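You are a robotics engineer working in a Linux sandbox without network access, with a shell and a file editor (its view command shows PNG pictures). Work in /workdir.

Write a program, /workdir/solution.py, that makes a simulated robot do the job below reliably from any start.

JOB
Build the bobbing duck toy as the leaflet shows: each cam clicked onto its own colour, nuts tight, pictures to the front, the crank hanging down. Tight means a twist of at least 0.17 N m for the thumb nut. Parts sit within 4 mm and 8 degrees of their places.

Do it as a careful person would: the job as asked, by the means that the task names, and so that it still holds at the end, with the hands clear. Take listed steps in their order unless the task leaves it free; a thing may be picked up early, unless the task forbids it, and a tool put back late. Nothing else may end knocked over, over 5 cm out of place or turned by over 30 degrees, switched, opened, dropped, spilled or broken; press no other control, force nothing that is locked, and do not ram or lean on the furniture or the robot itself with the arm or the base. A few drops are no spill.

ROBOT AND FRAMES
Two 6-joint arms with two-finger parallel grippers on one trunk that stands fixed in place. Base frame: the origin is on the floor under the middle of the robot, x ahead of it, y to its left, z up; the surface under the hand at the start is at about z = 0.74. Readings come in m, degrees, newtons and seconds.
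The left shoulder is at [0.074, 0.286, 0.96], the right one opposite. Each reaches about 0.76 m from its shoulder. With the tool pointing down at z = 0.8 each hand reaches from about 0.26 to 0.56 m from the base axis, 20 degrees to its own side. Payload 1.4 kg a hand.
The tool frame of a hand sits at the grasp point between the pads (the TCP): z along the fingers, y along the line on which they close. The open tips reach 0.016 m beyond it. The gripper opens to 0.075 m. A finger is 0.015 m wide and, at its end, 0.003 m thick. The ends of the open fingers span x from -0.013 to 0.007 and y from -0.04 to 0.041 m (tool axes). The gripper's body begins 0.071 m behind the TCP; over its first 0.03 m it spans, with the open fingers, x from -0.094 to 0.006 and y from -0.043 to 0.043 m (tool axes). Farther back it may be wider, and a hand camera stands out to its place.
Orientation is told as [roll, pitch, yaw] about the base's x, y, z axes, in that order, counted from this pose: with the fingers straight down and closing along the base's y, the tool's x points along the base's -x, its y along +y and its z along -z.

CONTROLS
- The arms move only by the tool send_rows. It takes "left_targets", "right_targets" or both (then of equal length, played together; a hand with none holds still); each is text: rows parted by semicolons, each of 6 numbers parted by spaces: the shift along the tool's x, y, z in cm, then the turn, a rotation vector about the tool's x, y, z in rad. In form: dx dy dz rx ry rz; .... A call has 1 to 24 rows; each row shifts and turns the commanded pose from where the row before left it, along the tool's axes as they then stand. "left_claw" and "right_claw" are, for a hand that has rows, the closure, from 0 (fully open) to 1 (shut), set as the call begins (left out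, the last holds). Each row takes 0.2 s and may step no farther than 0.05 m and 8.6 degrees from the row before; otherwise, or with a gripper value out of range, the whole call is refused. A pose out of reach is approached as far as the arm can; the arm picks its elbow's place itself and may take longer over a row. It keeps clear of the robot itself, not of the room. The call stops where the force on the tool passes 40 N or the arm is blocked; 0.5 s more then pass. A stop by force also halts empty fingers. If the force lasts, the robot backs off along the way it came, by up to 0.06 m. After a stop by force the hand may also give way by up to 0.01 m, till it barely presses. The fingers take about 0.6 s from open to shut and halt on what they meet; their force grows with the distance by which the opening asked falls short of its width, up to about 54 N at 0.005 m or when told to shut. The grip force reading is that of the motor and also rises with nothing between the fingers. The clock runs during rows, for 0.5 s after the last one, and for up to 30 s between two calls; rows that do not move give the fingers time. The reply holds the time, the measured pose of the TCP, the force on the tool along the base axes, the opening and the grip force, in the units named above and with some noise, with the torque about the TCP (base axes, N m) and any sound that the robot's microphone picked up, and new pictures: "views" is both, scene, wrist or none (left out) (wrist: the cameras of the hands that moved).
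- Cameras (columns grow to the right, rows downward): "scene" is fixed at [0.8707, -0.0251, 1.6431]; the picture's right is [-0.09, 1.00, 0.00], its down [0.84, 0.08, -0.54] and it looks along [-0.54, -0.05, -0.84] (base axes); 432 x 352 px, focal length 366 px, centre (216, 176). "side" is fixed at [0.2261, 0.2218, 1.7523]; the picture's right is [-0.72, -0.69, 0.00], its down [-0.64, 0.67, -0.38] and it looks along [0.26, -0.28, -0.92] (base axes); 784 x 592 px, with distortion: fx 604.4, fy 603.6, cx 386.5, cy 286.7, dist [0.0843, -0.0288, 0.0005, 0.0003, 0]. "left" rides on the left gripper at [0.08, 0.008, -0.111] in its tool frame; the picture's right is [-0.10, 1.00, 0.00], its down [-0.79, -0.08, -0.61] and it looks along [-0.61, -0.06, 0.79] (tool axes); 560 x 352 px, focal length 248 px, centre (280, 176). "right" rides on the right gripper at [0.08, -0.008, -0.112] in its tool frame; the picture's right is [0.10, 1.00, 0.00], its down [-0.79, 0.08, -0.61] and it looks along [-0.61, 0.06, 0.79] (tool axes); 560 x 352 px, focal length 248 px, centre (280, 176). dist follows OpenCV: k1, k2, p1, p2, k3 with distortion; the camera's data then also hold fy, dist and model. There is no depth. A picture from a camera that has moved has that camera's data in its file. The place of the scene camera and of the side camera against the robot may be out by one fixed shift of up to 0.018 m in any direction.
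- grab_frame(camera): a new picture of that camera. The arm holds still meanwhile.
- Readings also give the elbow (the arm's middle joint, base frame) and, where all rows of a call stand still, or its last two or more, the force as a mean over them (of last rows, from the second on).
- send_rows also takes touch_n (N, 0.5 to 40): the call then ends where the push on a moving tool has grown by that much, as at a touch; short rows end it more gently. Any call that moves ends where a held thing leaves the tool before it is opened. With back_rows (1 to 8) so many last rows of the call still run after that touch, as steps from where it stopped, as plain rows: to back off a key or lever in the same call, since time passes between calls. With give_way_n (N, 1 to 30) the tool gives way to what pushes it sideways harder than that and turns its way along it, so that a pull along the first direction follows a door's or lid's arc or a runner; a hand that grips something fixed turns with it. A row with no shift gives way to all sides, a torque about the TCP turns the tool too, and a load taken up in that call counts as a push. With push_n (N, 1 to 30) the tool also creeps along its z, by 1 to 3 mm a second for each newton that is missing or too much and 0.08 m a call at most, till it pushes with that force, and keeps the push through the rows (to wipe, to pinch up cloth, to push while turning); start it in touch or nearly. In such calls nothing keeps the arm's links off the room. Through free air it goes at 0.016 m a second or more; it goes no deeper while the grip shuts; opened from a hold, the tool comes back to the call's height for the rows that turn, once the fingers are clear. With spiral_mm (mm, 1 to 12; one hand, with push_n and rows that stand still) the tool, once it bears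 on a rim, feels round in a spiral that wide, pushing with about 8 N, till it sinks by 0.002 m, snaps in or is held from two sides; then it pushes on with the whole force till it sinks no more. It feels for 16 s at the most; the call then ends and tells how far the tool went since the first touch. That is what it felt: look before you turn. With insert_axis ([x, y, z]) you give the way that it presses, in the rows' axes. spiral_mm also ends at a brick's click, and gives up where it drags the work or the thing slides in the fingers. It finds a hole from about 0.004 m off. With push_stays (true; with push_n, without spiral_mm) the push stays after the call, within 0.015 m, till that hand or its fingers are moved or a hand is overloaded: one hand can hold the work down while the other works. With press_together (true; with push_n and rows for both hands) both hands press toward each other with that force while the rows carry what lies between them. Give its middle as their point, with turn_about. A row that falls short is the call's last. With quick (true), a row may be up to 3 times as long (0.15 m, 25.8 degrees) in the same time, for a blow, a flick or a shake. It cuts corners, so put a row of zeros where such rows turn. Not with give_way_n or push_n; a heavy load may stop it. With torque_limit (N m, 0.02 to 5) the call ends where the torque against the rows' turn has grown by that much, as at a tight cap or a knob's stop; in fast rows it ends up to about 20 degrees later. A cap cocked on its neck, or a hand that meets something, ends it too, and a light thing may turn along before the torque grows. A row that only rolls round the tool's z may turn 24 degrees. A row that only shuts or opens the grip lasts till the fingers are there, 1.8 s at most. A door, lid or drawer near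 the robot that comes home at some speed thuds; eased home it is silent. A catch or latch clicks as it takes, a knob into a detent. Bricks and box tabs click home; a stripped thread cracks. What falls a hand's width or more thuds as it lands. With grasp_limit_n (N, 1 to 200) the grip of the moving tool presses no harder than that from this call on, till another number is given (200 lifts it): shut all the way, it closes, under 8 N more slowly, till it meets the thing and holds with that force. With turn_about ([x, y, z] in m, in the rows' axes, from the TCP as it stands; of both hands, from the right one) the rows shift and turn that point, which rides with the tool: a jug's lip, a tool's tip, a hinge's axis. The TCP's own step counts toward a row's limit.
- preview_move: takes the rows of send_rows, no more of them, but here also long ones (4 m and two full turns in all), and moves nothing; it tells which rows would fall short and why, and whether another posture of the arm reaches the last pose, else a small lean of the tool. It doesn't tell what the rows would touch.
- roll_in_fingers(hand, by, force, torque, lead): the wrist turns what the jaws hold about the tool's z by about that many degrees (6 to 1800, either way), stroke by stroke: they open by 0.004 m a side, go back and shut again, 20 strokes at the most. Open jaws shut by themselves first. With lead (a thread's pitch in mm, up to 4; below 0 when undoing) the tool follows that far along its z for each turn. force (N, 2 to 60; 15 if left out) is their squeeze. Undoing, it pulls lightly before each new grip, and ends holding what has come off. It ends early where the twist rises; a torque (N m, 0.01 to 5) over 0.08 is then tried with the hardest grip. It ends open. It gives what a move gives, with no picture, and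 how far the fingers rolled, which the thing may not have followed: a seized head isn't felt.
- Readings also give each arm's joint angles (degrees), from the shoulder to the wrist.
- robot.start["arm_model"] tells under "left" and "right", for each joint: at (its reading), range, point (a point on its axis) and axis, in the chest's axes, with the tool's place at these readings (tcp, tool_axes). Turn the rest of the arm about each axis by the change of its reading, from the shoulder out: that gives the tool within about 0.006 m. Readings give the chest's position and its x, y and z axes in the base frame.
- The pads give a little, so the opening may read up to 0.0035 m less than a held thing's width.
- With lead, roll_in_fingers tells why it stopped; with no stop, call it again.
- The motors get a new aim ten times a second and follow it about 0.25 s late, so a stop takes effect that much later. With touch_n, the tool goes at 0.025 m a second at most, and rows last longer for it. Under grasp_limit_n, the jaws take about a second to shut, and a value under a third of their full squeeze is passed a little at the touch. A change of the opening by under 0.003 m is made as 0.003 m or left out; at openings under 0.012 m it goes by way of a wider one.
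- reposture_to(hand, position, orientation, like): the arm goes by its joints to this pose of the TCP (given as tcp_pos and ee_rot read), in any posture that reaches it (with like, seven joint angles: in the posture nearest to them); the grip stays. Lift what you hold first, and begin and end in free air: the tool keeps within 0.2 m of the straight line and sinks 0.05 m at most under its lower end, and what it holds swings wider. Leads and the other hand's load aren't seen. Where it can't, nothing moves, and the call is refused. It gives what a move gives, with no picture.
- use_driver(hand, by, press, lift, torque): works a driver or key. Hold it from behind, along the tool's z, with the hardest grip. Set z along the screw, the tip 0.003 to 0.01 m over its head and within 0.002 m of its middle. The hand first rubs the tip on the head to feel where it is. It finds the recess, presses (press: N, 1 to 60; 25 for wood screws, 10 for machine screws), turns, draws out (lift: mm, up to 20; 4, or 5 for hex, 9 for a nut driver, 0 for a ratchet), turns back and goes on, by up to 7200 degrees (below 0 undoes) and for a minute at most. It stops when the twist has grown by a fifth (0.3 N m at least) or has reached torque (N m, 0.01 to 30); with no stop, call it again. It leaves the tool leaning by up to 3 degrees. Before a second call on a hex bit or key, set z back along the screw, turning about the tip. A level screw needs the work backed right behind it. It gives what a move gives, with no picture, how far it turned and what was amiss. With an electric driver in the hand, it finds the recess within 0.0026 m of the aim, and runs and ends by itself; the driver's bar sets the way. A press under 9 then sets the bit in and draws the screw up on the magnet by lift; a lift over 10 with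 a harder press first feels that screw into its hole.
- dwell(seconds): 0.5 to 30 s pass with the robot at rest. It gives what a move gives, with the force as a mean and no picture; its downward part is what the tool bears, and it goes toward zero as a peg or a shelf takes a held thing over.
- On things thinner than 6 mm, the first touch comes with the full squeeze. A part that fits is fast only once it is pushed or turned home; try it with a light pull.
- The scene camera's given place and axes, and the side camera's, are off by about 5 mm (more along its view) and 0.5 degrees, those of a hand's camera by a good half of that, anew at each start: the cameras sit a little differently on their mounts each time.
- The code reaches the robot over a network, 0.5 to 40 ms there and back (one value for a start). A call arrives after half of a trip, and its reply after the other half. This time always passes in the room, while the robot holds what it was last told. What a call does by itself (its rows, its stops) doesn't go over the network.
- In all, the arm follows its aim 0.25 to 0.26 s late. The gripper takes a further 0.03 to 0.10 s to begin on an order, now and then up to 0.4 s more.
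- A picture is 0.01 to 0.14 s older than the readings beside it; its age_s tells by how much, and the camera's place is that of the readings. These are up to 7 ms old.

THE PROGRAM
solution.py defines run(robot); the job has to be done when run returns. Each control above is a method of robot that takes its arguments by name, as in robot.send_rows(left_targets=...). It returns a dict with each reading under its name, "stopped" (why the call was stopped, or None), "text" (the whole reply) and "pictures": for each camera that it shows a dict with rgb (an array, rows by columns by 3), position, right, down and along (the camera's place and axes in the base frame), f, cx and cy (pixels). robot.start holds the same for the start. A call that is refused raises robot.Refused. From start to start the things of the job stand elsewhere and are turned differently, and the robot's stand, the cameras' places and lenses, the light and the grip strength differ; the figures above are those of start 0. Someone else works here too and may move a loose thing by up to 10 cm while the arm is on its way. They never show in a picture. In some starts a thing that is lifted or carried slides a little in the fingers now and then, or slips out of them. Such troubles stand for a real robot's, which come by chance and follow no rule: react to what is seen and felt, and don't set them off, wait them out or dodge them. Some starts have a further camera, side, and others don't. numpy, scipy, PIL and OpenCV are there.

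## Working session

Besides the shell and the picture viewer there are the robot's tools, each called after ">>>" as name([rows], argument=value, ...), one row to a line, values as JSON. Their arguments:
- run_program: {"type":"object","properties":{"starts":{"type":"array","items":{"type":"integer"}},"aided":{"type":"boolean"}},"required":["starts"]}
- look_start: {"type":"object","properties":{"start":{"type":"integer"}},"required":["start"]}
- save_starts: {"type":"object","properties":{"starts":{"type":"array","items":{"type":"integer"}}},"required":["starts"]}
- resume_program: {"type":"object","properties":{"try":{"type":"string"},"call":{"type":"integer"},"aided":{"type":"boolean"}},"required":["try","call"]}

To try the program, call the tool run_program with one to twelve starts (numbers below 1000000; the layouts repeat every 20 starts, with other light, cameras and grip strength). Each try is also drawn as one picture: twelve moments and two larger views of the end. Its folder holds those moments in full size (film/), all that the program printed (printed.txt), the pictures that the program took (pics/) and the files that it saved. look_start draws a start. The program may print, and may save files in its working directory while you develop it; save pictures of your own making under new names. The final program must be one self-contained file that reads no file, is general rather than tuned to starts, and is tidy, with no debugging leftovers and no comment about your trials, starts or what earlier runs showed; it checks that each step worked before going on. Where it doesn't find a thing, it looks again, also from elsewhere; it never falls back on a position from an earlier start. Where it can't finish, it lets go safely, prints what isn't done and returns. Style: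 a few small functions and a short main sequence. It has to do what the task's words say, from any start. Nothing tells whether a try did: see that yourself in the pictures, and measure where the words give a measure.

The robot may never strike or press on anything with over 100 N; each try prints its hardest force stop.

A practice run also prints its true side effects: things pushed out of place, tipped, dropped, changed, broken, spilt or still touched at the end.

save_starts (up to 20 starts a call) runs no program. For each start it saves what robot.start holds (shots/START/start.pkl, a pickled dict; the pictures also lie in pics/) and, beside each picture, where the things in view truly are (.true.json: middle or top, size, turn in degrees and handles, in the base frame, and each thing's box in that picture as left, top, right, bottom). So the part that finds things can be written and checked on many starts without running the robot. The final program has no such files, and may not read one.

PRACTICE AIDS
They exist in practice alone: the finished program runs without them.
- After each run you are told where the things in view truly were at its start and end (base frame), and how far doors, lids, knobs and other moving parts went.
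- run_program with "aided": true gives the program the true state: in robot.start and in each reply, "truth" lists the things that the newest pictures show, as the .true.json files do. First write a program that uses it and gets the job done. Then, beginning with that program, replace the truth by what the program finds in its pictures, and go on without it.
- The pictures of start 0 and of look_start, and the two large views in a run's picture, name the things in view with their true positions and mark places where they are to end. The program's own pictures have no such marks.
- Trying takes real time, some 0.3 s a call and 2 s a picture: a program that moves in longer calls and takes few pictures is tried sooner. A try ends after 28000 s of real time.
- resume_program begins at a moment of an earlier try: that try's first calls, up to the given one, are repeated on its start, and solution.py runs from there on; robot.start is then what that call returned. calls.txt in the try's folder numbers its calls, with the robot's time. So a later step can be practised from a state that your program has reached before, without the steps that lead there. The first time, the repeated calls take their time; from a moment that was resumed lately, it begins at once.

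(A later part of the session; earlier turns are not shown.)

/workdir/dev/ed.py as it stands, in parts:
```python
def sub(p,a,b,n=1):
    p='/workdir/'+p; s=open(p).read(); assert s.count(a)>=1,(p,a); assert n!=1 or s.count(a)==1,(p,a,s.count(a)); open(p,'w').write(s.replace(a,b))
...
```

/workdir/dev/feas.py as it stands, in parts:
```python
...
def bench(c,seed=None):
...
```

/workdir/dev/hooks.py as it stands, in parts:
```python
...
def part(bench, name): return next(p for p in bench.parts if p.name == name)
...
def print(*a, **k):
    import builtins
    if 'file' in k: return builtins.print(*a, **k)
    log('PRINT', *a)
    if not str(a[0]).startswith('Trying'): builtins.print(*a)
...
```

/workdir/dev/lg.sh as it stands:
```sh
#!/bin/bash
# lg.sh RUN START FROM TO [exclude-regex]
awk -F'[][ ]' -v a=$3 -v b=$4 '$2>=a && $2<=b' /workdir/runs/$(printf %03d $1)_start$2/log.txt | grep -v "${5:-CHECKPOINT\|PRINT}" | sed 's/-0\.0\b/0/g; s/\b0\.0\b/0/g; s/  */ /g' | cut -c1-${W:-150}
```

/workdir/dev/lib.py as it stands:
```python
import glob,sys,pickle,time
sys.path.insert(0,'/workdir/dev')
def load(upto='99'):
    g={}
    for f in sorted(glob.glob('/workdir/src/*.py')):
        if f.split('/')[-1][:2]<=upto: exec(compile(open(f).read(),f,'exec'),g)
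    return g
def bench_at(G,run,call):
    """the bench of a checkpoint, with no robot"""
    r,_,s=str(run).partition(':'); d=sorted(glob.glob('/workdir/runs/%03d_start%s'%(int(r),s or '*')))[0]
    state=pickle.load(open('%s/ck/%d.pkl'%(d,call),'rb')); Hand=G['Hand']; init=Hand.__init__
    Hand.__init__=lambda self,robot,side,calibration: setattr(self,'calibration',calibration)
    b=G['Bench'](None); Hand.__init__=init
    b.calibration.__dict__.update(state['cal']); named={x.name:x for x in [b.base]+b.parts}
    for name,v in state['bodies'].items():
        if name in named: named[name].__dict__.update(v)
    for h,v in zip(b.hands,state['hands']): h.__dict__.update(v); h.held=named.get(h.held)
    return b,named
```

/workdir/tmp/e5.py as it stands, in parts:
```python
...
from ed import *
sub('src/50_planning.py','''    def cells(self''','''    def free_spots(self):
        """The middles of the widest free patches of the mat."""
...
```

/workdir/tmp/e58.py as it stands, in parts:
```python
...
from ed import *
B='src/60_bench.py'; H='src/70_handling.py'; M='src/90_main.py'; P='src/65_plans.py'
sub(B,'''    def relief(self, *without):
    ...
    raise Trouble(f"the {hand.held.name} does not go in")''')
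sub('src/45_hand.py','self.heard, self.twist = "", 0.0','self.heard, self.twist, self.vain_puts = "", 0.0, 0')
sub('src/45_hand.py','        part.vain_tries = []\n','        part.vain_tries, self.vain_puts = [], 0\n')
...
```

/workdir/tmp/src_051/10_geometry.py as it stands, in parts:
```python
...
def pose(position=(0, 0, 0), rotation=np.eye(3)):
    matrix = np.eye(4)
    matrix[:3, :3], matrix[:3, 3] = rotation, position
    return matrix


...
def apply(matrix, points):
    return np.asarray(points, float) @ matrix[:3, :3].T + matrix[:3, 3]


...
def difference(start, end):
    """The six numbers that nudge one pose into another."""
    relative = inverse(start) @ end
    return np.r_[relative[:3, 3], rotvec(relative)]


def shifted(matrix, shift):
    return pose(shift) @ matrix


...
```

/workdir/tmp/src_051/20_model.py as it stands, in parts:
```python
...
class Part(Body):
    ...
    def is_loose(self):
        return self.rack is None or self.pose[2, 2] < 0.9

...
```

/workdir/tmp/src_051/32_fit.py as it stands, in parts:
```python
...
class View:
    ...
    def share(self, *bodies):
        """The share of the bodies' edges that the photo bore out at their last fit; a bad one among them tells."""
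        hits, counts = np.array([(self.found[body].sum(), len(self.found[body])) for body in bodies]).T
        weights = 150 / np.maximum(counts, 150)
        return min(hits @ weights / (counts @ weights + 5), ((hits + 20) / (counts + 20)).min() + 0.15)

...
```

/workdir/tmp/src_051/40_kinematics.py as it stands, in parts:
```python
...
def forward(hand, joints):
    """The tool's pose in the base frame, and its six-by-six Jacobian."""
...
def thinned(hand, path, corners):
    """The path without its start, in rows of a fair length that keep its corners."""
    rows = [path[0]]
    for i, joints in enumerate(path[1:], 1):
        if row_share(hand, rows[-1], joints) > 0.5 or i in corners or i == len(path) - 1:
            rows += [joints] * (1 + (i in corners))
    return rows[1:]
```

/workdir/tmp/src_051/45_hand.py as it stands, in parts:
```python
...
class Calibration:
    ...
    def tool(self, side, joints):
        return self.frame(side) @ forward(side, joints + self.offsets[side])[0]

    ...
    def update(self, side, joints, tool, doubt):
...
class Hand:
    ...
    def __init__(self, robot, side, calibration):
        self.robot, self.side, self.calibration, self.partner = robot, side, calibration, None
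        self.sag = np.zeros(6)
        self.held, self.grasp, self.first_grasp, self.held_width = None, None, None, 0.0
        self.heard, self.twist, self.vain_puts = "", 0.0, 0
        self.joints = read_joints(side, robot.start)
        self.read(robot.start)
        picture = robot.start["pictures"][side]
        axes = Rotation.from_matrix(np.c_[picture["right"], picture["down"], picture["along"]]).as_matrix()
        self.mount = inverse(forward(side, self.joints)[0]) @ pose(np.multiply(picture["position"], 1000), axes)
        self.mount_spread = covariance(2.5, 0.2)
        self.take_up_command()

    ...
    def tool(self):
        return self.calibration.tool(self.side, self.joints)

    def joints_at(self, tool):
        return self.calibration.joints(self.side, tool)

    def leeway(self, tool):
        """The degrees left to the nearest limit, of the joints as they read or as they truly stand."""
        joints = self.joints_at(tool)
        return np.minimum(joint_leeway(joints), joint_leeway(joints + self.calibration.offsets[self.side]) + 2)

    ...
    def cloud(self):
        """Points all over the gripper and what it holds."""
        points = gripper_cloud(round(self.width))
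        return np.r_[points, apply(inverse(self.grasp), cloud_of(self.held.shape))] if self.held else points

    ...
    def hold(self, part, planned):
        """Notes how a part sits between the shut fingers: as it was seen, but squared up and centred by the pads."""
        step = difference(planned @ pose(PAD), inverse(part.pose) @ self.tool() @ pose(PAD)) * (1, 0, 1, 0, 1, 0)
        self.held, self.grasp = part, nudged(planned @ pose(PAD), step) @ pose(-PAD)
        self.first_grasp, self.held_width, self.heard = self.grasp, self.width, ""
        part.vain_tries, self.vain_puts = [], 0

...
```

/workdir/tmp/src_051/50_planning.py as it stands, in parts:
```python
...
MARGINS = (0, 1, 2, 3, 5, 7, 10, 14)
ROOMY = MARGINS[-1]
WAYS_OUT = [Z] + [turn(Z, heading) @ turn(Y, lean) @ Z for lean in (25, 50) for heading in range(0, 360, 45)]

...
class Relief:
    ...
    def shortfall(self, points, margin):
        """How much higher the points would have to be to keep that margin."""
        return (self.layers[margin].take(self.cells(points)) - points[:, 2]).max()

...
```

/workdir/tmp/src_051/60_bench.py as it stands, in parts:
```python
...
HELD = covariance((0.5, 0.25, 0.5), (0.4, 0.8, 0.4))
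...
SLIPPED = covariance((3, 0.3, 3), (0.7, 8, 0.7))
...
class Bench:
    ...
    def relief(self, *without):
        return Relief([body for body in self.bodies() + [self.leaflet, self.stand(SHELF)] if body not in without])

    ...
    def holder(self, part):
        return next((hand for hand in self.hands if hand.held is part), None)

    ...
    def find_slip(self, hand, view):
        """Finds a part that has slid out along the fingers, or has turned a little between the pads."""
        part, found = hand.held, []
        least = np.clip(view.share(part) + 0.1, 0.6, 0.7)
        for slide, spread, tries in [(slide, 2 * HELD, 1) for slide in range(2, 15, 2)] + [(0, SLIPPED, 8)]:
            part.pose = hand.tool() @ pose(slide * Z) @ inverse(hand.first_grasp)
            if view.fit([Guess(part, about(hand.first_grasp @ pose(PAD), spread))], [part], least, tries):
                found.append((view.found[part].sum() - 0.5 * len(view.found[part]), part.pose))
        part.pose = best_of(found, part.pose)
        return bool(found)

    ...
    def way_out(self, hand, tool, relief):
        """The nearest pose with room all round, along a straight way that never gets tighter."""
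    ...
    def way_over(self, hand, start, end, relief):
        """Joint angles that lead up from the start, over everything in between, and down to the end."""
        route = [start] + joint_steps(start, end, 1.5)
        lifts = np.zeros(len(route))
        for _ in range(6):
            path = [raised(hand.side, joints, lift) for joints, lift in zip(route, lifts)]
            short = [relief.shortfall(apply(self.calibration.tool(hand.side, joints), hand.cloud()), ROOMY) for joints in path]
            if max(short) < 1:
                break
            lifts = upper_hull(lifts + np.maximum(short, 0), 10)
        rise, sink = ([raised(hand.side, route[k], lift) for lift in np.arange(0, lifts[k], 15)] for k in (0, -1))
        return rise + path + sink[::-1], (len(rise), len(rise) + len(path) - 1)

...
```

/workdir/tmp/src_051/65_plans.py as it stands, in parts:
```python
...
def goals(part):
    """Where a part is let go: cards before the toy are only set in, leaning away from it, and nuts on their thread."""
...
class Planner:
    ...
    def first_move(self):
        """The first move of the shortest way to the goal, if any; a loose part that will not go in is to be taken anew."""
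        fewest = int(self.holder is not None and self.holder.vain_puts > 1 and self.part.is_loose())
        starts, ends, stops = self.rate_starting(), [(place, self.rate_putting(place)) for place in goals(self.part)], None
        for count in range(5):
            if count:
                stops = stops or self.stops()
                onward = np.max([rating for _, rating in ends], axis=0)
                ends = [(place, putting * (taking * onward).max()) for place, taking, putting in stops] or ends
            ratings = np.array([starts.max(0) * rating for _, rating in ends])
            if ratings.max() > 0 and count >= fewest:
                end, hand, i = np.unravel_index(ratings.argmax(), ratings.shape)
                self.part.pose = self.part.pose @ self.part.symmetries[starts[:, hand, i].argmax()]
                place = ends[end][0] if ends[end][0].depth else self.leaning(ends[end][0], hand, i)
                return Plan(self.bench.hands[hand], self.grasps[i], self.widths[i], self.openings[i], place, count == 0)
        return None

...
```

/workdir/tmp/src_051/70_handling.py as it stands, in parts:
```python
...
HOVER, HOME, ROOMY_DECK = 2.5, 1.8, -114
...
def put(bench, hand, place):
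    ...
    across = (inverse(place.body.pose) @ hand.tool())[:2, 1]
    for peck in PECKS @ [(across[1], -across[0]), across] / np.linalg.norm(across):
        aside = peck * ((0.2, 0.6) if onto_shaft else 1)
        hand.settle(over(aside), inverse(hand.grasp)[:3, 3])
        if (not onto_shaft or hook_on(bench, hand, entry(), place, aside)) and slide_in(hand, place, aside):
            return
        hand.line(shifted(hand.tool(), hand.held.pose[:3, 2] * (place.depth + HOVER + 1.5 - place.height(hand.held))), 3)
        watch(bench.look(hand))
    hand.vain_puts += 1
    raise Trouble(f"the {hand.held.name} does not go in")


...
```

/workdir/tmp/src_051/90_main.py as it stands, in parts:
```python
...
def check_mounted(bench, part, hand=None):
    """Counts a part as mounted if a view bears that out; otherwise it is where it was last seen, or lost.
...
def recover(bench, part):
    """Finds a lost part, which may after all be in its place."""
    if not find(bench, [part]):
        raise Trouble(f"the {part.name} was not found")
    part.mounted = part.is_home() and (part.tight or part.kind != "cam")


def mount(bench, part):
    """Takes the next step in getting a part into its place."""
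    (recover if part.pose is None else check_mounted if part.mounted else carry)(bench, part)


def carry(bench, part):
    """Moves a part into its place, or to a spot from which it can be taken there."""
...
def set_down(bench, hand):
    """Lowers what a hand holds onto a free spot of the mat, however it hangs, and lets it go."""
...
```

```bash
cd /workdir; dev/lg.sh 51 132 5 40; cat dev/pa.py; cat dev/sd.py
```

```text
[5 8] LOOK 1 l (29.7 -32.4 -5.1 | 5.6 5.6 7.0) 0.73/535 0.98/361 0.99/339 
[8 19] LOOK 2 r (0.6 7.3 0.7 | -0.3 -0.6 -0.6) 0.85/815 0.98/299 0.98/410 
[10 24] LOOK 3 r (4.6 -0.5 -0.6 | -0.2 0.1 0) 0.87/730 0.84/116 1.00/296 
[10 24] search blue cam (51.0 -270.3 20.5 | 0 0 -0.2) 0.9s
[10 24] search green cam (49.5 -205.5 13.3 | 0.1 0 0.2) 1.0s
[10 24] search red cam none 0.1s
[10 24] search red cam's duck (-34.8 -345.3 0 | -0.1 -0.1 0.1) 5.6s
[10 24] search green cam's duck (-54.9 -273.1 0 | 0 -0.2 -1.0) 5.0s
[10 24] search blue cam's duck (-34.7 -201.5 0 | 0.1 0 2.1) 3.6s
[10 24] search left nut (-135.2 -225.1 0 | 0 0 0) 1.2s
[10 24] search right nut (-135.3 -305.2 0 | 0 0 21.4) 0.9s
[12 45] LOOK 4 r (-0.1 1.1 0 | -0.1 0 0.2) 0.91/608 0.97/105 0.99/282 
[12 45] search red cam (35.7 -346.4 5.0 | 76.7 56.0 56.0) 0.9s
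[12 45] take right cheek left w58 lean 25 leeway 22
[16 57] LOOK 5 l (0.6 7.8 -0.2 | 0.9 -0.1 0.2) 0.86/196 0.99/224 
[16 57] fit right cheek ok 0.72/179 (0.1 0.1 0 | 0 0 -0.2) s0
[16 57] fit right cheek NO 0.73/178 (0 0 0 | 0 0 0) s0
[19 61] LOOK 6 l (-0.2 -0.7 0 | 0 -0.1 -0.1) 0.89/283 0.96/253 
[19 61] fit right cheek ok 0.79/173 (0 0.1 0 | -0.1 0 -0.1) s0
[23 66] take -> width 57.1/57.1 grasp off (-0.7 0 0.1 | 0 -0.1 0)
[23 66] put right cheek -> base (0 -100.0 18.0 | 0 0 0)
[25 72] LOOK 7 l (-6.0 1.4 -5.1 | 0.4 0.4 0.3) 0.78/328 0.94/107 0.93/150 base(3.5 -28.2 1.0 | 0 0 -2.2) 
[25 72] fit right cheek ok 0.88/187 (0.3 -0.3 0.7 | 0 0 0) s2
[25 72] TROUBLE the toy has shifted
[25 72] put right cheek -> base (0 -100.0 18.0 | 0 0 0)
[27 78] LOOK 8 l (-3.7 1.9 -1.7 | 0.4 0.3 0) 0.66/361 0.96/77 0.90/201 base(0 -2.2 0 | 0 0 0.4) 
[27 78] fit right cheek ok 0.87/193 (0.4 -0.7 1.0 | -0.5 -0.1 -0.2) s3
[32 83] LOOK 9 l (0.4 0.7 0.6 | -0.1 -0.2 0) 0.79/371 0.87/91 0.94/191 base(-0.5 1.2 0 | 0 0 0) 
[32 83] fit right cheek ok 0.83/177 (0.4 0.3 0.8 | 0.4 -0.1 0) s2
[38 88] slide_in [0. 0.] from (-0.2 -0.1 14.3 | 0 0.1 -0.1)
"""pa.py RUN START CALL: the aims of a send as tool positions in the kit frame (relative to the last measured tool)"""
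from lib import *
G=load(); globals().update(G)
np.set_printoptions(precision=1,suppress=True,linewidth=200)
R=pickle.load(open('/workdir/runs/%03d_start%s/sends.pkl'%(int(sys.argv[1]),sys.argv[2]),'rb'))
for r in R:
    if r['call']==int(sys.argv[3]):
        f=r['tool']@inverse(forward(r['side'],r['joints'])[0])
        print('before',(f@forward(r['side'],r['before'])[0])[:3,3])
        for a in r['aims']: print((f@forward(r['side'],a)[0])[:3,3])
        print('end',r['tool'][:3,3])
"""sd.py RUN START FROM TO: sends"""
import pickle,sys,numpy as np
np.set_printoptions(precision=1,suppress=True,linewidth=200)
R=pickle.load(open('/workdir/runs/%03d_start%s/sends.pkl'%(int(sys.argv[1]),sys.argv[2]),'rb'))
for r in R:
    if int(sys.argv[3])<=r['call']<=int(sys.argv[4]): print(r['call'],r['side'][0],'n%d'%len(r['aims']),'w%.1f'%r['width'],r['force'],r['tool'][:3,3],'lag',np.degrees(r['aims'][-1]-r['joints']),'' if r['ok'] else 'NOK',*r['options'].values())
```

```bash
cd /workdir/dev; python3 sd.py 51 132 20 28; python3 pa.py 51 132 24; grep -n "start\b\|left_tcp\|left_ft" /dev/null; sed -n 20,28p ../runs/051_start132/calls.txt | cut -c1-200; python3 lk.py 51:132 6,7,8 0 0 560 352 0.9
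```

```text
20 l n3 w66.0 [-1.0, -0.5, 1.5] [122.3 219.5  80.8] lag [ 0.4  0.6  0.3 -0.1 -0.4 -0.2] 
21 l n1 w66.0 [-3.0, 1.6, 0.8] [121.7 220.4  81. ] lag [ 0.4  0.1 -0.1  0.1 -0.2 -0. ] 
22 l n3 w57.1 [-1.9, 0.4, -0.6] [121.9 220.3  81.3] lag [ 0.   0.1 -0.1 -0.1 -0.1  0.1]  1.0
23 l n6 w57.1 [0.1, 0.7, -1.8] [121.  220.5  99.4] lag [ 0.1 -0.8 -0.9  0.7 -0.1 -0. ] 
24 l n24 w57.1 [3.0, -2.2, -1.7] [  3.3 -87.5  85.7] lag [-0.3 -2.6  0.8 -2.4 -1.3 -0.6] 
25 l n1 w57.1 [5.5, -6.9, 0.5] [   9.7 -100.   101.9] lag [-0.3 -0.8  0.5  0.5 -0.9 -0.4]  wrist
26 l n15 w57.1 [3.9, -7.5, -0.6] [   5.  -126.7  108.8] lag [-0.3 -1.2  0.6 -0.7  0.1 -0.2] 
27 l n1 w57.1 [5.1, -7.0, 0.4] [   5.  -126.7  108.5] lag [-0.3 -1.3  0.6 -0.7  0.1 -0.2]  wrist
28 l n1 w57.1 [-4.2, 6.7, -1.9] [   6.4 -136.   119.6] lag [-0.3  0.9  0.2  0.6  0.4  0.1] 
before [146.1 230.3 141.5]
[147.8 229.2 145. ]
[148.8 227.3 157.6]
[146.7 228.9 151.5]
[146.2 204.  154.8]
[145.5 181.2 161.4]
[143.6 158.4 167.8]
[140.6 135.8 172.1]
[136.3 113.2 176.3]
[130.9  90.7 180.5]
[124.3  68.3 184.6]
[116.5  46.  188.7]
[107.5  24.1 192.7]
[ 97.3   2.4 196.7]
[ 85.9 -18.9 200.7]
[ 73.3 -39.8 204.7]
[ 59.5 -60.1 208.7]
[ 44.5 -79.6 211. ]
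[ 27.3 -96.6 209.5]
[   8.8 -112.4  206.8]
[   3.6 -118.1  195.9]
[   6.2 -116.2  201.5]
[   7.1 -114.8  177.8]
[   6.  -110.5  148.1]
[   3.9 -103.1  107.1]
end [  3.3 -87.5  85.7]
20 62.1 s send_rows
21 62.8 s send_rows
22 63.9 s send_rows
23 65.6 s send_rows
24 71.2 s send_rows
25 72.0 s send_rows
26 77.5 s send_rows
27 78.2 s send_rows
28 79.6 s send_rows
```

View /workdir/tmp/a.png

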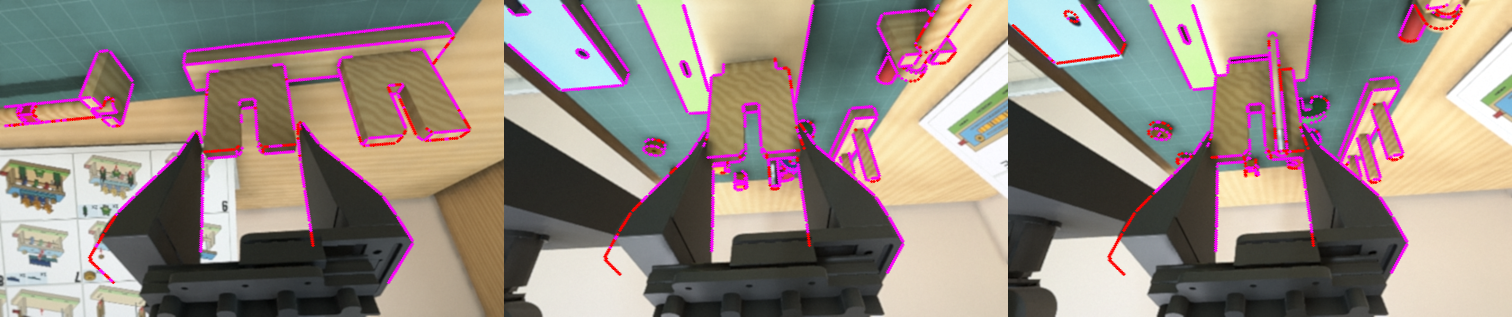

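```bash
cd /workdir; grep -n "def base_shape" -A14 src/20_model.py; grep -n "def cheek_shape" -A10 src/20_model.py; grep -n "cheek" src/20_model.py; sed -n 55,104p src/40_kinematics.py; ls runs/051_start132/film; cat dev/lib.py | tail -30
```

```text
46:def base_shape():
47-    shape = Shape().box(5, 0, 80, 250, 0, BASE_TOP, "wood", [rectangle(0, y, 41, 9.3) for y in (100, -100)])
48-    slots = [rectangle(-48, y, 4.5, length) for y, length in ((0, 23), (72, 14), (-72, 14))]
49-    shape.box(-48.5, 0, 27, 250, 0, BASE_TOP, "wood", slots, ("wood", "grass"))
50-    for stud in STUDS:
51-        shape.prism("xyz", circle(*stud, 2.9, 12), BASE_TOP, STUD_TOP, "steel")
52-    return shape
53-
54-
55-def cheek_shape():
56-    half = [(20, -TAB), (20, 0), (29, 0), (29, 70), (8.3, 70), (5.35, 66), (5.35, 31)]
57-    return Shape().prism("xzy", mirrored(half), -4.5, 4.5, "wood")
58-
59-
60-def shaft_shape():
55:def cheek_shape():
56-    half = [(20, -TAB), (20, 0), (29, 0), (29, 70), (8.3, 70), (5.35, 66), (5.35, 31)]
57-    return Shape().prism("xzy", mirrored(half), -4.5, 4.5, "wood")
58-
59-
60-def shaft_shape():
61-    shape = Shape()
62-    for low, high in ((-94.7, -50.6), (-39.4, -5.6), (5.6, 39.4), (50.6, 94.7)):
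63-        shape.prism("xzy", circle(0, 0, 6.9), low, high, "wood")
64-    for colour, y in SEATS.items():
65-        shape.prism("xzy", rectangle(0, 0, 10, 10), y - 5.6, y + 5.6, colour)
55:def cheek_shape():
165:    cheek_grips = [((0, 0, z), X, 58) for z in (58, 45)] + [((x, 0, 58), Y, 9) for x in (17, -17)] + [((0, 3, 58), X, 58)]
166:    cheeks = [Part(f"{side} cheek", cheek_shape(), base, (0, 100 * sign, BASE_TOP), TAB, cheek_grips, 2,
184:    return [*cheeks, shaft, *cams, deck, *nuts], deck
    for _ in range(0 if joint_leeway(exact) >= 0 else 5):
        place, jacobian = forward(hand, joints)
        miss = np.r_[target[:3, 3] - place[:3, 3], rotvec(target[:3, :3] @ place[:3, :3].T)]
        joints = joints + lsq_linear(np.r_[jacobian * weights[:, None], 10 * np.eye(6)], np.r_[miss * weights, np.zeros(6)],
                                     (LOWER_LIMITS - joints, UPPER_LIMITS - joints), "bvls").x
    return joints


def read_joints(hand, reply):
    """The joint angles, from all the readings that tell of them."""
    side = SIDE[hand]
    told = np.radians(np.delete(reply[f"{hand}_joint angles"], 2) - np.array([0, 0, 0, 0, 90, 0]))
    joints = told * [-side, 1, 1, 1, side, side]
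    tool, jacobian = forward(hand, joints)
    rotation = Rotation.from_euler("xyz", reply[f"{hand}_ee_rot"], degrees=True).as_matrix() @ POINTING_DOWN
    miss = np.r_[np.multiply(reply[f"{hand}_tcp_pos"], 1000) - tool[:3, 3], rotvec(rotation @ tool[:3, :3].T)]
    weights = np.r_[np.full(3, 1 / 0.1), np.full(3, 1 / 0.001)]
    rows = np.r_[jacobian * weights[:, None], np.eye(6) / 0.001]
    return joints + np.linalg.lstsq(rows, np.r_[miss * weights, np.zeros(6)], rcond=None)[0]


def rows_text(command, poses):
    """The rows that lead the commanded pose through the poses, and the pose that they leave it in."""
    rows = []
    for place in poses:
        digits = difference(command, place) / ROW_UNITS * ROW_RESOLUTION
        step = np.round(digits) * (np.abs(digits).max() > 1) / ROW_RESOLUTION
        command = nudged(command, step * ROW_UNITS)
        rows.append(" ".join(f"{value:.4f}" for value in step))
    return "; ".join(rows), command


def joint_steps(start, end, degrees=3.0):
    count = int(np.degrees(np.linalg.norm((end - start) * (1, 1, 1, 0.8, 0.6, 0.5))) / degrees) + 1
    return list(np.linspace(start, end, count + 1)[1:])


def row_share(hand, start, end):
    """How much of a row's length it takes to get from some joint angles to others."""
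    step = difference(forward(hand, start)[0], forward(hand, end)[0])
    return max(np.linalg.norm(step[:3]) / 42, np.degrees(np.linalg.norm(step[3:])) / 7.5)


def thinned(hand, path, corners):
    """The path without its start, in rows of a fair length that keep its corners."""
    rows = [path[0]]
    for i, joints in enumerate(path[1:], 1):
        if row_share(hand, rows[-1], joints) > 0.5 or i in corners or i == len(path) - 1:
            rows += [joints] * (1 + (i in corners))
    return rows[1:]
00_0s.png
01_62s.png
02_105s.png
03_170s.png
04_270s.png
05_397s.png
06_633s.png
07_828s.png
08_1021s.png
09_1258s.png
10_1472s.png
11_1727s.png
import glob,sys,pickle,time
sys.path.insert(0,'/workdir/dev')
def load(upto='99'):
    g={}
    for f in sorted(glob.glob('/workdir/src/*.py')):
        if f.split('/')[-1][:2]<=upto: exec(compile(open(f).read(),f,'exec'),g)
    return g
def bench_at(G,run,call):
    """the bench of a checkpoint, with no robot"""
    r,_,s=str(run).partition(':'); d=sorted(glob.glob('/workdir/runs/%03d_start%s'%(int(r),s or '*')))[0]
    state=pickle.load(open('%s/ck/%d.pkl'%(d,call),'rb')); Hand=G['Hand']; init=Hand.__init__
    Hand.__init__=lambda self,robot,side,calibration: setattr(self,'calibration',calibration)
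    b=G['Bench'](None); Hand.__init__=init
    b.calibration.__dict__.update(state['cal']); named={x.name:x for x in [b.base]+b.parts}
    for name,v in state['bodies'].items():
        if name in named: named[name].__dict__.update(v)
    for h,v in zip(b.hands,state['hands']): h.__dict__.update(v); h.held=named.get(h.held)
    return b,named
```

```bash
cd /workdir/dev; grep -n "^STUDS\|STUD_TOP *[,=]\|STUDS *=" ../src/20_model.py; ls ../runs/051_start132/ck | sort -n | head -4; cat > t54.py <<'E'
from lib import *
G=load(); globals().update(G)
np.set_printoptions(precision=1,suppress=True,linewidth=200)
run,start,ck,calls=sys.argv[1],sys.argv[2],int(sys.argv[3]),[int(a) for a in sys.argv[4:]]
b,named=bench_at(G,run+':'+start,ck)
R=pickle.load(open('/workdir/runs/%03d_start%s/sends.pkl'%(int(run),start),'rb'))
for r in R:
    if r['call'] in calls:
        T=lambda j:b.calibration.tool(r['side'],j)
        print('call',r['call'],'before',T(r['before'])[:3,3],np.degrees(r['before']))
        for a in r['aims']: print(T(a)[:3,3],T(a)[:3,2]*100,np.degrees(a))
        print('end',T(r['joints'])[:3,3],np.degrees(r['joints']))
E
python3 t54.py 51 132 $(ls ../runs/051_start132/ck | sort -n | sed -n 2p | cut -d. -f1) 24 25
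```

```text
7:STUDS = ((16, 80), (16, -80))
10:BASE_TOP, AXLE, DECK_BOTTOM, DECK_TOP, STUD_TOP = 18.0, 54.0, 88.0, 104.0, 118.0
51:        shape.prism("xyz", circle(*stud, 2.9, 12), BASE_TOP, STUD_TOP, "steel")
12.pkl
25.pkl
45.pkl
76.pkl
call 24 before [120.4 220.2  98. ] [-20.   23.8 105.5  19.4   6.2  19.3]
[122.1 219.5 101.3] [ 43.   -0.1 -90.3] [-19.9  23.5 105.2  19.5   6.2  19.3]
[122.9 219.1 113.6] [ 43.4  -0.3 -90.1] [-19.9  22.3 103.9  21.7   6.2  19.3]
[120.9 220.  107.9] [ 42.3   0.1 -90.6] [-19.9  23.  104.3  21.5   6.2  19.3]
[121.1 197.3 114.8] [ 40.4  -3.9 -91.4] [-22.5  24.5 100.   24.7   4.6  16.1]
[121.1 176.8 124.2] [ 39.1  -7.5 -91.7] [-24.8  25.6  95.9  27.8   3.2  13.2]
[120.  156.1 133.5] [ 37.6 -11.1 -92. ] [-27.1  26.9  91.8  30.8   1.9  10.3]
[117.8 135.4 140.7] [ 35.8 -14.4 -92.2] [-29.4  28.3  87.9  33.3   0.5   7.4]
[114.5 114.6 147.7] [ 33.8 -17.7 -92.4] [-31.7  29.8  83.9  35.9  -0.8   4.4]
[110.   93.7 154.6] [ 31.6 -20.8 -92.6] [-34.   31.4  79.7  38.6  -2.2   1.5]
[104.4  72.9 161.3] [ 29.2 -23.8 -92.6] [-36.3  33.1  75.5  41.2  -3.5  -1.4]
[ 97.6  52.2 167.9] [ 26.6 -26.5 -92.7] [-38.6  34.8  71.   43.9  -4.9  -4.3]
[ 89.7  31.6 174.4] [ 23.7 -29.1 -92.7] [-40.9  36.7  66.4  46.8  -6.2  -7.3]
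[ 80.5  11.3 180.7] [ 20.7 -31.5 -92.6] [-43.2  38.8  61.5  49.7  -7.6 -10.2]
[ 70.3  -8.8 187. ] [ 17.6 -33.7 -92.5] [-45.5  41.1  56.2  52.8  -8.9 -13.1]
[ 58.9 -28.6 193.1] [ 14.3 -35.6 -92.3] [-47.8  43.6  50.5  56.1 -10.3 -16.1]
[ 46.3 -48.  199.1] [ 10.8 -37.3 -92.1] [-50.1  46.5  43.9  59.9 -11.6 -19. ]
[ 32.6 -66.8 203.4] [  7.2 -38.8 -91.9] [-52.4  49.9  36.8  63.7 -13.  -21.9]
[ 16.7 -83.6 203.1] [  3.8 -40.4 -91.4] [-54.7  51.6  33.6  64.9 -14.3 -24.8]
[ -0.5 -99.  201.1] [  0.6 -42.3 -90.6] [-57.   51.7  33.9  63.9 -15.6 -27.6]
[  -5.  -105.7  190.9] [ -1.  -42.  -90.7] [-57.8  53.   33.9  63.  -16.1 -28.6]
[  -2.7 -103.3  196.1] [ -0.1 -42.4 -90.6] [-57.5  52.3  33.9  63.3 -15.9 -28.4]
[  -1.3 -104.   172.1] [ -0.  -42.4 -90.5] [-57.4  50.5  42.9  56.1 -15.9 -28.7]
[  -1.5 -102.5  142. ] [ -0.  -42.4 -90.5] [-57.4  49.2  52.1  48.2 -15.9 -28.5]
[ -2.3 -99.2 101.2] [ -1.  -40.8 -91.3] [-57.4  50.6  58.6  41.5 -15.9 -28.5]
end [ -2.6 -85.8  80.7] [-57.1  53.3  57.7  44.  -14.6 -27.9]
call 25 before [ -2.6 -85.8  80.7] [-57.1  53.3  57.7  44.  -14.6 -27.9]
[ -2.3 -99.2 101.2] [ -1.  -40.8 -91.3] [-57.4  50.6  58.6  41.5 -15.9 -28.5]
end [  3.7 -98.5  96.8] [-57.1  51.4  58.1  41.1 -15.  -28.1]
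```

```bash
cd /workdir; grep -n "def is_loose" -A4 src/20_model.py; grep -n "def raised" -A8 src/*.py; cat dev/ed.py; cat > tmp/e59.py <<'E'
import sys; sys.path.insert(0,'/workdir/dev')
from ed import *
S='/workdir/src/'
sub(S+'40_kinematics.py','''    """How much of a row's length it takes to get from some joint angles to others."""
    step = difference(forward(hand, start)[0], forward(hand, end)[0])
    return max(np.linalg.norm(step[:3]) / 42, np.degrees(np.linalg.norm(step[3:])) / 7.5)
''','''    """How much of a row it takes to get from some joint angles to others; the heavy joints lag if they are hurried."""
    step = difference(forward(hand, start)[0], forward(hand, end)[0])
    return max(np.linalg.norm(step[:3]) / 42, np.degrees(np.linalg.norm(step[3:])) / 7.5, np.degrees(np.abs(end - start)[:3].max()) / 6)
''')
sub(S+'50_planning.py','ROOMY = MARGINS[-1]\n','ROOMY, HEADROOM = MARGINS[-1], 15\n')
sub(S+'60_bench.py','''            short = [relief.shortfall(apply(self.calibration.tool(hand.side, joints), hand.cloud()), ROOMY) for joints in path]
''','''            tools = [shifted(self.calibration.tool(hand.side, joints), -HEADROOM * Z) for joints in path]
            short = [relief.shortfall(apply(tool, hand.cloud()), ROOMY) for tool in tools]
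''')
sub(S+'60_bench.py','''        least = np.clip(view.share(part) + 0.1, 0.6, 0.7)
        for slide, spread, tries in [(slide, 2 * HELD, 1) for slide in range(2, 15, 2)] + [(0, SLIPPED, 8)]:
''','''        slides = [(slide, 2 * HELD, np.clip(view.share(part) + 0.1, 0.6, 0.7), 1) for slide in range(2, 15, 2)]
        for slide, spread, least, tries in slides + [(0, SLIPPED, 0.77, 8)]:
''')
sub(S+'45_hand.py','self.heard, self.twist, self.vain_puts = "", 0.0, 0','self.heard, self.twist, self.retries = "", 0.0, 0')
sub(S+'45_hand.py','part.vain_tries, self.vain_puts = [], 0','part.vain_tries, self.retries = [], 0')
sub(S+'70_handling.py','    hand.vain_puts += 1\n','')
sub(S+'65_plans.py','self.holder.vain_puts > 1','self.holder.retries > 1')
sub(S+'90_main.py','''    """Takes the next step in getting a part into its place."""
    (recover if part.pose is None else check_mounted if part.mounted else carry)(bench, part)
''','''    """Takes the next step in getting a part into its place; one that has long been held in vain is put aside."""
    hand = bench.holder(part)
    if hand:
        hand.retries += 1
    if hand and hand.retries > (3 if part.is_loose() else 7):
        set_down(bench, hand)
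    elif part.pose is None:
        recover(bench, part)
    elif part.mounted:
        check_mounted(bench, part)
    else:
        carry(bench, part)
''')
E
python3 tmp/e59.py; grep -n vain_puts src/* dev/hooks.py exp/*.py | head; sed -n 80,140p dev/hooks.py
```

```text
146:    def is_loose(self):
147-        return self.rack is None or self.pose[2, 2] < 0.9
148-
149-    def home(self):
150-        """Where the part rests once it is put in its place: a nut at the start of its thread."""
src/40_kinematics.py:49:def raised(hand, joints, height):
src/40_kinematics.py-50-    """Joint angles that hold the tool higher, and otherwise as nearly the same as their limits allow."""
src/40_kinematics.py-51-    target = shifted(forward(hand, joints)[0], height * Z)
src/40_kinematics.py-52-    exact = joints_for(hand, target)
src/40_kinematics.py-53-    joints = exact.clip(LOWER_LIMITS, UPPER_LIMITS)
src/40_kinematics.py-54-    weights = np.array([0.2, 0.2, 1, 60, 60, 60])
src/40_kinematics.py-55-    for _ in range(0 if joint_leeway(exact) >= 0 else 5):
src/40_kinematics.py-56-        place, jacobian = forward(hand, joints)
src/40_kinematics.py-57-        miss = np.r_[target[:3, 3] - place[:3, 3], rotvec(target[:3, :3] @ place[:3, :3].T)]
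def sub(p,a,b,n=1):
    p='/workdir/'+p; s=open(p).read(); assert s.count(a)>=1,(p,a); assert n!=1 or s.count(a)==1,(p,a,s.count(a)); open(p,'w').write(s.replace(a,b))
def cut(p,a,b,new):
    p='/workdir/'+p; s=open(p).read(); i=s.index(a); j=s.index(b,i) if b else len(s); open(p,'w').write(s[:i]+new+s[j:])
src/45_hand.py:87:        self.heard, self.twist, self.vain_puts = "", 0.0, 0
src/45_hand.py:223:        part.vain_tries, self.vain_puts = [], 0
src/65_plans.py:138:        fewest = int(self.holder is not None and self.holder.vain_puts > 1 and self.part.is_loose())
src/70_handling.py:178:    hand.vain_puts += 1
    return bench
def part(bench, name): return next(p for p in bench.parts if p.name == name)
_main = globals().get('run')
def run(robot):
    global _LOG
    _LOG = open('log.txt', 'w')
    try: (globals().get('experiment') or _main)(_Robot(robot))
    except Exception:
        log(traceback.format_exc()); print(traceback.format_exc()[-160:])
    pickle.dump(_REC, open('sends.pkl', 'wb'))
    log('END real %.0f cpu %.0f' % (time.time() - _T0, time.process_time()))
def _where(hand, place):
    P = inverse(place.pose()) @ hand.held.pose; return p6(P)
def _wrap(name, before=None, after=None):
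    f = globals()[name]
    def g(*a, **k):
        if before: log(name, before(*a, **k))
        r = f(*a, **k)
        if after: log(name, '->', after(r, *a, **k))
        return r
    globals()[name] = g
_wrap('take', lambda b, p, pl: '%s %s w%.0f lean %.0f leeway %.0f' % (p.name, pl.hand.side, pl.width, np.degrees(np.arccos(-(p.pose @ pl.grasp)[2, 2].clip(-1, 1))), pl.hand.leeway(p.pose @ pl.grasp)),
      lambda r, b, p, pl: 'width %.1f/%.1f grasp off %s' % (pl.hand.held_width, pl.hand.width, p6(inverse(pl.grasp) @ pl.hand.grasp)))
_wrap('slide_in', lambda h, pl, aside: '%s from %s' % (np.round(aside, 1), _where(h, pl)), lambda r, h, pl, aside: '%s %s' % (r, _where(h, pl)))
_press = press
def press(hand, place, force, *a):
    before = _where(hand, place); r = _press(hand, place, force, *a); log('   press', force, a, before, '->', _where(hand, place), hand.reply[hand.side + '_ft_force']); return r
_find_turn = Bench.find_turn
def _logged_find_turn(self, view, shaft):
    a = _find_turn(self, view, shaft); log('   turn %.1f' % a); return a
Bench.find_turn = _logged_find_turn
_wrap('hook_on', lambda b, h, seat, pl, aside: '%s tilt %.0f from %s' % (np.round(aside, 1), np.degrees(rotvec(inverse(pl.body.pose) @ seat.body.pose)[1]), _where(h, seat)), lambda r, b, h, seat, pl, aside: '%s %s' % (r, _where(h, pl if r else seat)))
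_carry = mount
def mount(bench, p):
    _BENCH[0] = bench
    checkpoint(bench, 'carry ' + p.name)
    try: _carry(bench, p)
    except Trouble as t: log('TROUBLE', t); raise
    except Exception: log('ERROR', traceback.format_exc()); raise
    log('DONE' if p.mounted else 'NOT HOME', p.name, 'lost' if p.pose is None else p6(inverse(bench.base.pose @ p.goal) @ p.pose))
_stroke = stroke
def stroke(b, h, nut, headings):
    n = len(_REC); r = _stroke(b, h, nut, headings)
    log('stroke', h.side[0], r, 'turned', nut.turned, 'w %.1f' % h.width, ' '.join('%.2f' % x['torque'][2] for x in _REC[n:])); return r
_tighten = tighten
def tighten(bench, p):
    checkpoint(bench, 'tighten ' + p.name)
    try: _tighten(bench, p)
    except Trouble as t: log('TROUBLE', t); raise
    except Exception: log('ERROR', traceback.format_exc()); raise
_wrap('draw_out', lambda b, d: p6(d.pose), lambda r, b, d: p6(d.pose))
_wrap('set_crank', lambda b, s, a: '%.1f' % a)
_wrap('hang_crank', lambda b, s, w: '', lambda r, b, s, w: 'angle %.1f base %s' % (b.shaft_angle(s), p6(b.base.pose)))
_wrap('put', lambda b, h, pl: '%s -> %s %s' % (h.held.name, pl.body.name, p6(pl.offset)))
def print(*a, **k):
    import builtins
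    if 'file' in k: return builtins.print(*a, **k)
    log('PRINT', *a)
    if not str(a[0]).startswith('Trying'): builtins.print(*a)
_wrap('duck_offset', None, lambda r, b, d: '%s %s' % (d.name, np.round(r, 1)))Traceback (most recent call last):
  File "/workdir/tmp/e59.py", line 4, in <module>
    sub(S+'40_kinematics.py','''    """How much of a row's length it takes to get from some joint angles to others."""
    ~~~^^^^^^^^^^^^^^^^^^^^^^^^^^^^^^^^^^^^^^^^^^^^^^^^^^^^^^^^^^^^^^^^^^^^^^^^^^^^^^^^^^^^^^^^^^^^^^^^^^^^^^^^^^^^^^^
        step = difference(forward(hand, start)[0], forward(hand, end)[0])
        ^^^^^^^^^^^^^^^^^^^^^^^^^^^^^^^^^^^^^^^^^^^^^^^^^^^^^^^^^^^^^^^^^
    ...<3 lines>...
        return max(np.linalg.norm(step[:3]) / 42, np.degrees(np.linalg.norm(step[3:])) / 7.5, np.degrees(np.abs(end - start)[:3].max()) / 6)
        ^^^^^^^^^^^^^^^^^^^^^^^^^^^^^^^^^^^^^^^^^^^^^^^^^^^^^^^^^^^^^^^^^^^^^^^^^^^^^^^^^^^^^^^^^^^^^^^^^^^^^^^^^^^^^^^^^^^^^^^^^^^^^^^^^^^^
    ''')
    ^^^^
  File "/workdir/dev/ed.py", line 2, in sub
    p='/workdir/'+p; s=open(p).read(); assert s.count(a)>=1,(p,a); assert n!=1 or s.count(a)==1,(p,a,s.count(a)); open(p,'w').write(s.replace(a,b))
                       ~~~~^^^
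FileNotFoundError: [Errno 2] No such file or directory: '/workdir//workdir/src/40_kinematics.py'
```

```bash
cd /workdir; sed -i "s#S='/workdir/src/'#S='src/'#" tmp/e59.py; python3 tmp/e59.py; grep -n vain_puts src/*; cat > dev/t55.py <<'E'
from lib import *
G=load(); globals().update(G)
np.set_printoptions(precision=1,suppress=True,linewidth=200)
b,named=bench_at(G,'51:132',25)
R=pickle.load(open('/workdir/runs/051_start132/sends.pkl','rb'))
r=[r for r in R if r['call']==24][0]; h=b.hands[0]; h.joints=r['before']
b.base.pose=np.eye(4)
relief=b.relief(h.held); place=goals(h.held)[0]
for pl in goals(h.held):
    target=pl.pose(pl.depth+HOVER)@h.grasp
    if h.leeway(target)<0: continue
    roomy=b.way_out(h,target,relief); print(target[:3,3],roomy[:3,3])
    path,corners=b.way_over(h,h.joints,h.joints_at(roomy),relief)
    for j in thinned('left',[h.joints]+path,[1+c for c in (0,*corners)]): print(b.calibration.tool('left',j)[:3,3],np.degrees(j))
E
cd dev; python3 t55.py
```

```text
[ -0.2 -96.5  99.1] [   4.2 -101.   112.7]
[120.4 220.2  98. ] [-20.   23.8 105.5  19.4   6.2  19.3]
[120.4 220.2  98. ] [-20.   23.8 105.5  19.4   6.2  19.3]
[120.7 219.6 122.7] [-20.   21.7 102.4  24.7   6.2  19.3]
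[120.7 219.6 122.7] [-20.   21.7 102.4  24.7   6.2  19.3]
[122.4 199.9 132.2] [-22.2  22.9  98.3  27.6   4.9  16.4]
[122.9 179.8 141.6] [-24.4  24.2  94.1  30.6   3.5  13.5]
[122.5 159.6 150.9] [-26.6  25.5  89.8  33.5   2.2  10.6]
[120.9 139.3 158.8] [-28.8  27.1  85.6  36.3   0.9   7.7]
[118.3 118.8 165.9] [-31.   28.7  81.4  38.9  -0.5   4.8]
[114.5  98.4 173. ] [-33.3  30.5  77.   41.5  -1.8   1.9]
[109.6  77.9 180. ] [-35.5  32.3  72.5  44.3  -3.1  -1. ]
[105.8  64.3 184.6] [-36.9  33.6  69.4  46.1  -4.   -3. ]
[101.4  50.7 189.1] [-38.4  35.   66.2  48.   -4.9  -4.9]
[ 96.6  37.2 193.6] [-39.9  36.4  62.8  50.   -5.8  -6.9]
[ 91.2  23.8 198.1] [-41.4  37.9  59.2  52.1  -6.7  -8.8]
[ 85.4  10.4 202.5] [-42.9  39.5  55.5  54.3  -7.6 -10.7]
[ 79.   -2.8 206.9] [-44.3  41.3  51.5  56.5  -8.5 -12.7]
[ 72.2 -16.  211.3] [-45.8  43.2  47.1  59.   -9.4 -14.6]
[ 64.8 -29.  215.6] [-47.3  45.4  42.2  61.8 -10.3 -16.6]
[ 57.1 -41.9 220. ] [-48.8  48.1  36.4  65.  -11.2 -18.5]
[ 41.7 -57.5 225.7] [-51.   48.7  34.   66.1 -12.5 -21.3]
[ 25.8 -72.7 225.8] [-53.2  48.7  34.   65.5 -13.8 -24.1]
[  9.2 -87.3 225.7] [-55.4  48.8  34.   64.9 -15.1 -26.9]
[ -0.6 -98.9 215.8] [-56.9  50.   34.   64.  -16.  -28.8]
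[ -0.6 -98.9 215.8] [-56.9  50.   34.   64.  -16.  -28.8]
[   4.2 -104.6  188. ] [-56.9  53.4  34.   62.1 -16.1 -29.1]
[   4.4 -104.1  172.8] [-56.9  51.9  40.2  57.5 -16.1 -29.2]
[   4.3 -103.2  157.7] [-56.9  50.8  45.7  53.2 -16.1 -29.2]
[   4.3 -102.4  142.7] [-56.9  50.3  50.1  49.3 -16.1 -29.2]
[   4.2 -101.7  127.7] [-56.9  50.1  53.8  45.8 -16.1 -29.2]
[   4.2 -101.   112.7] [-56.9  50.3  56.9  42.5 -16.1 -29.2]
```

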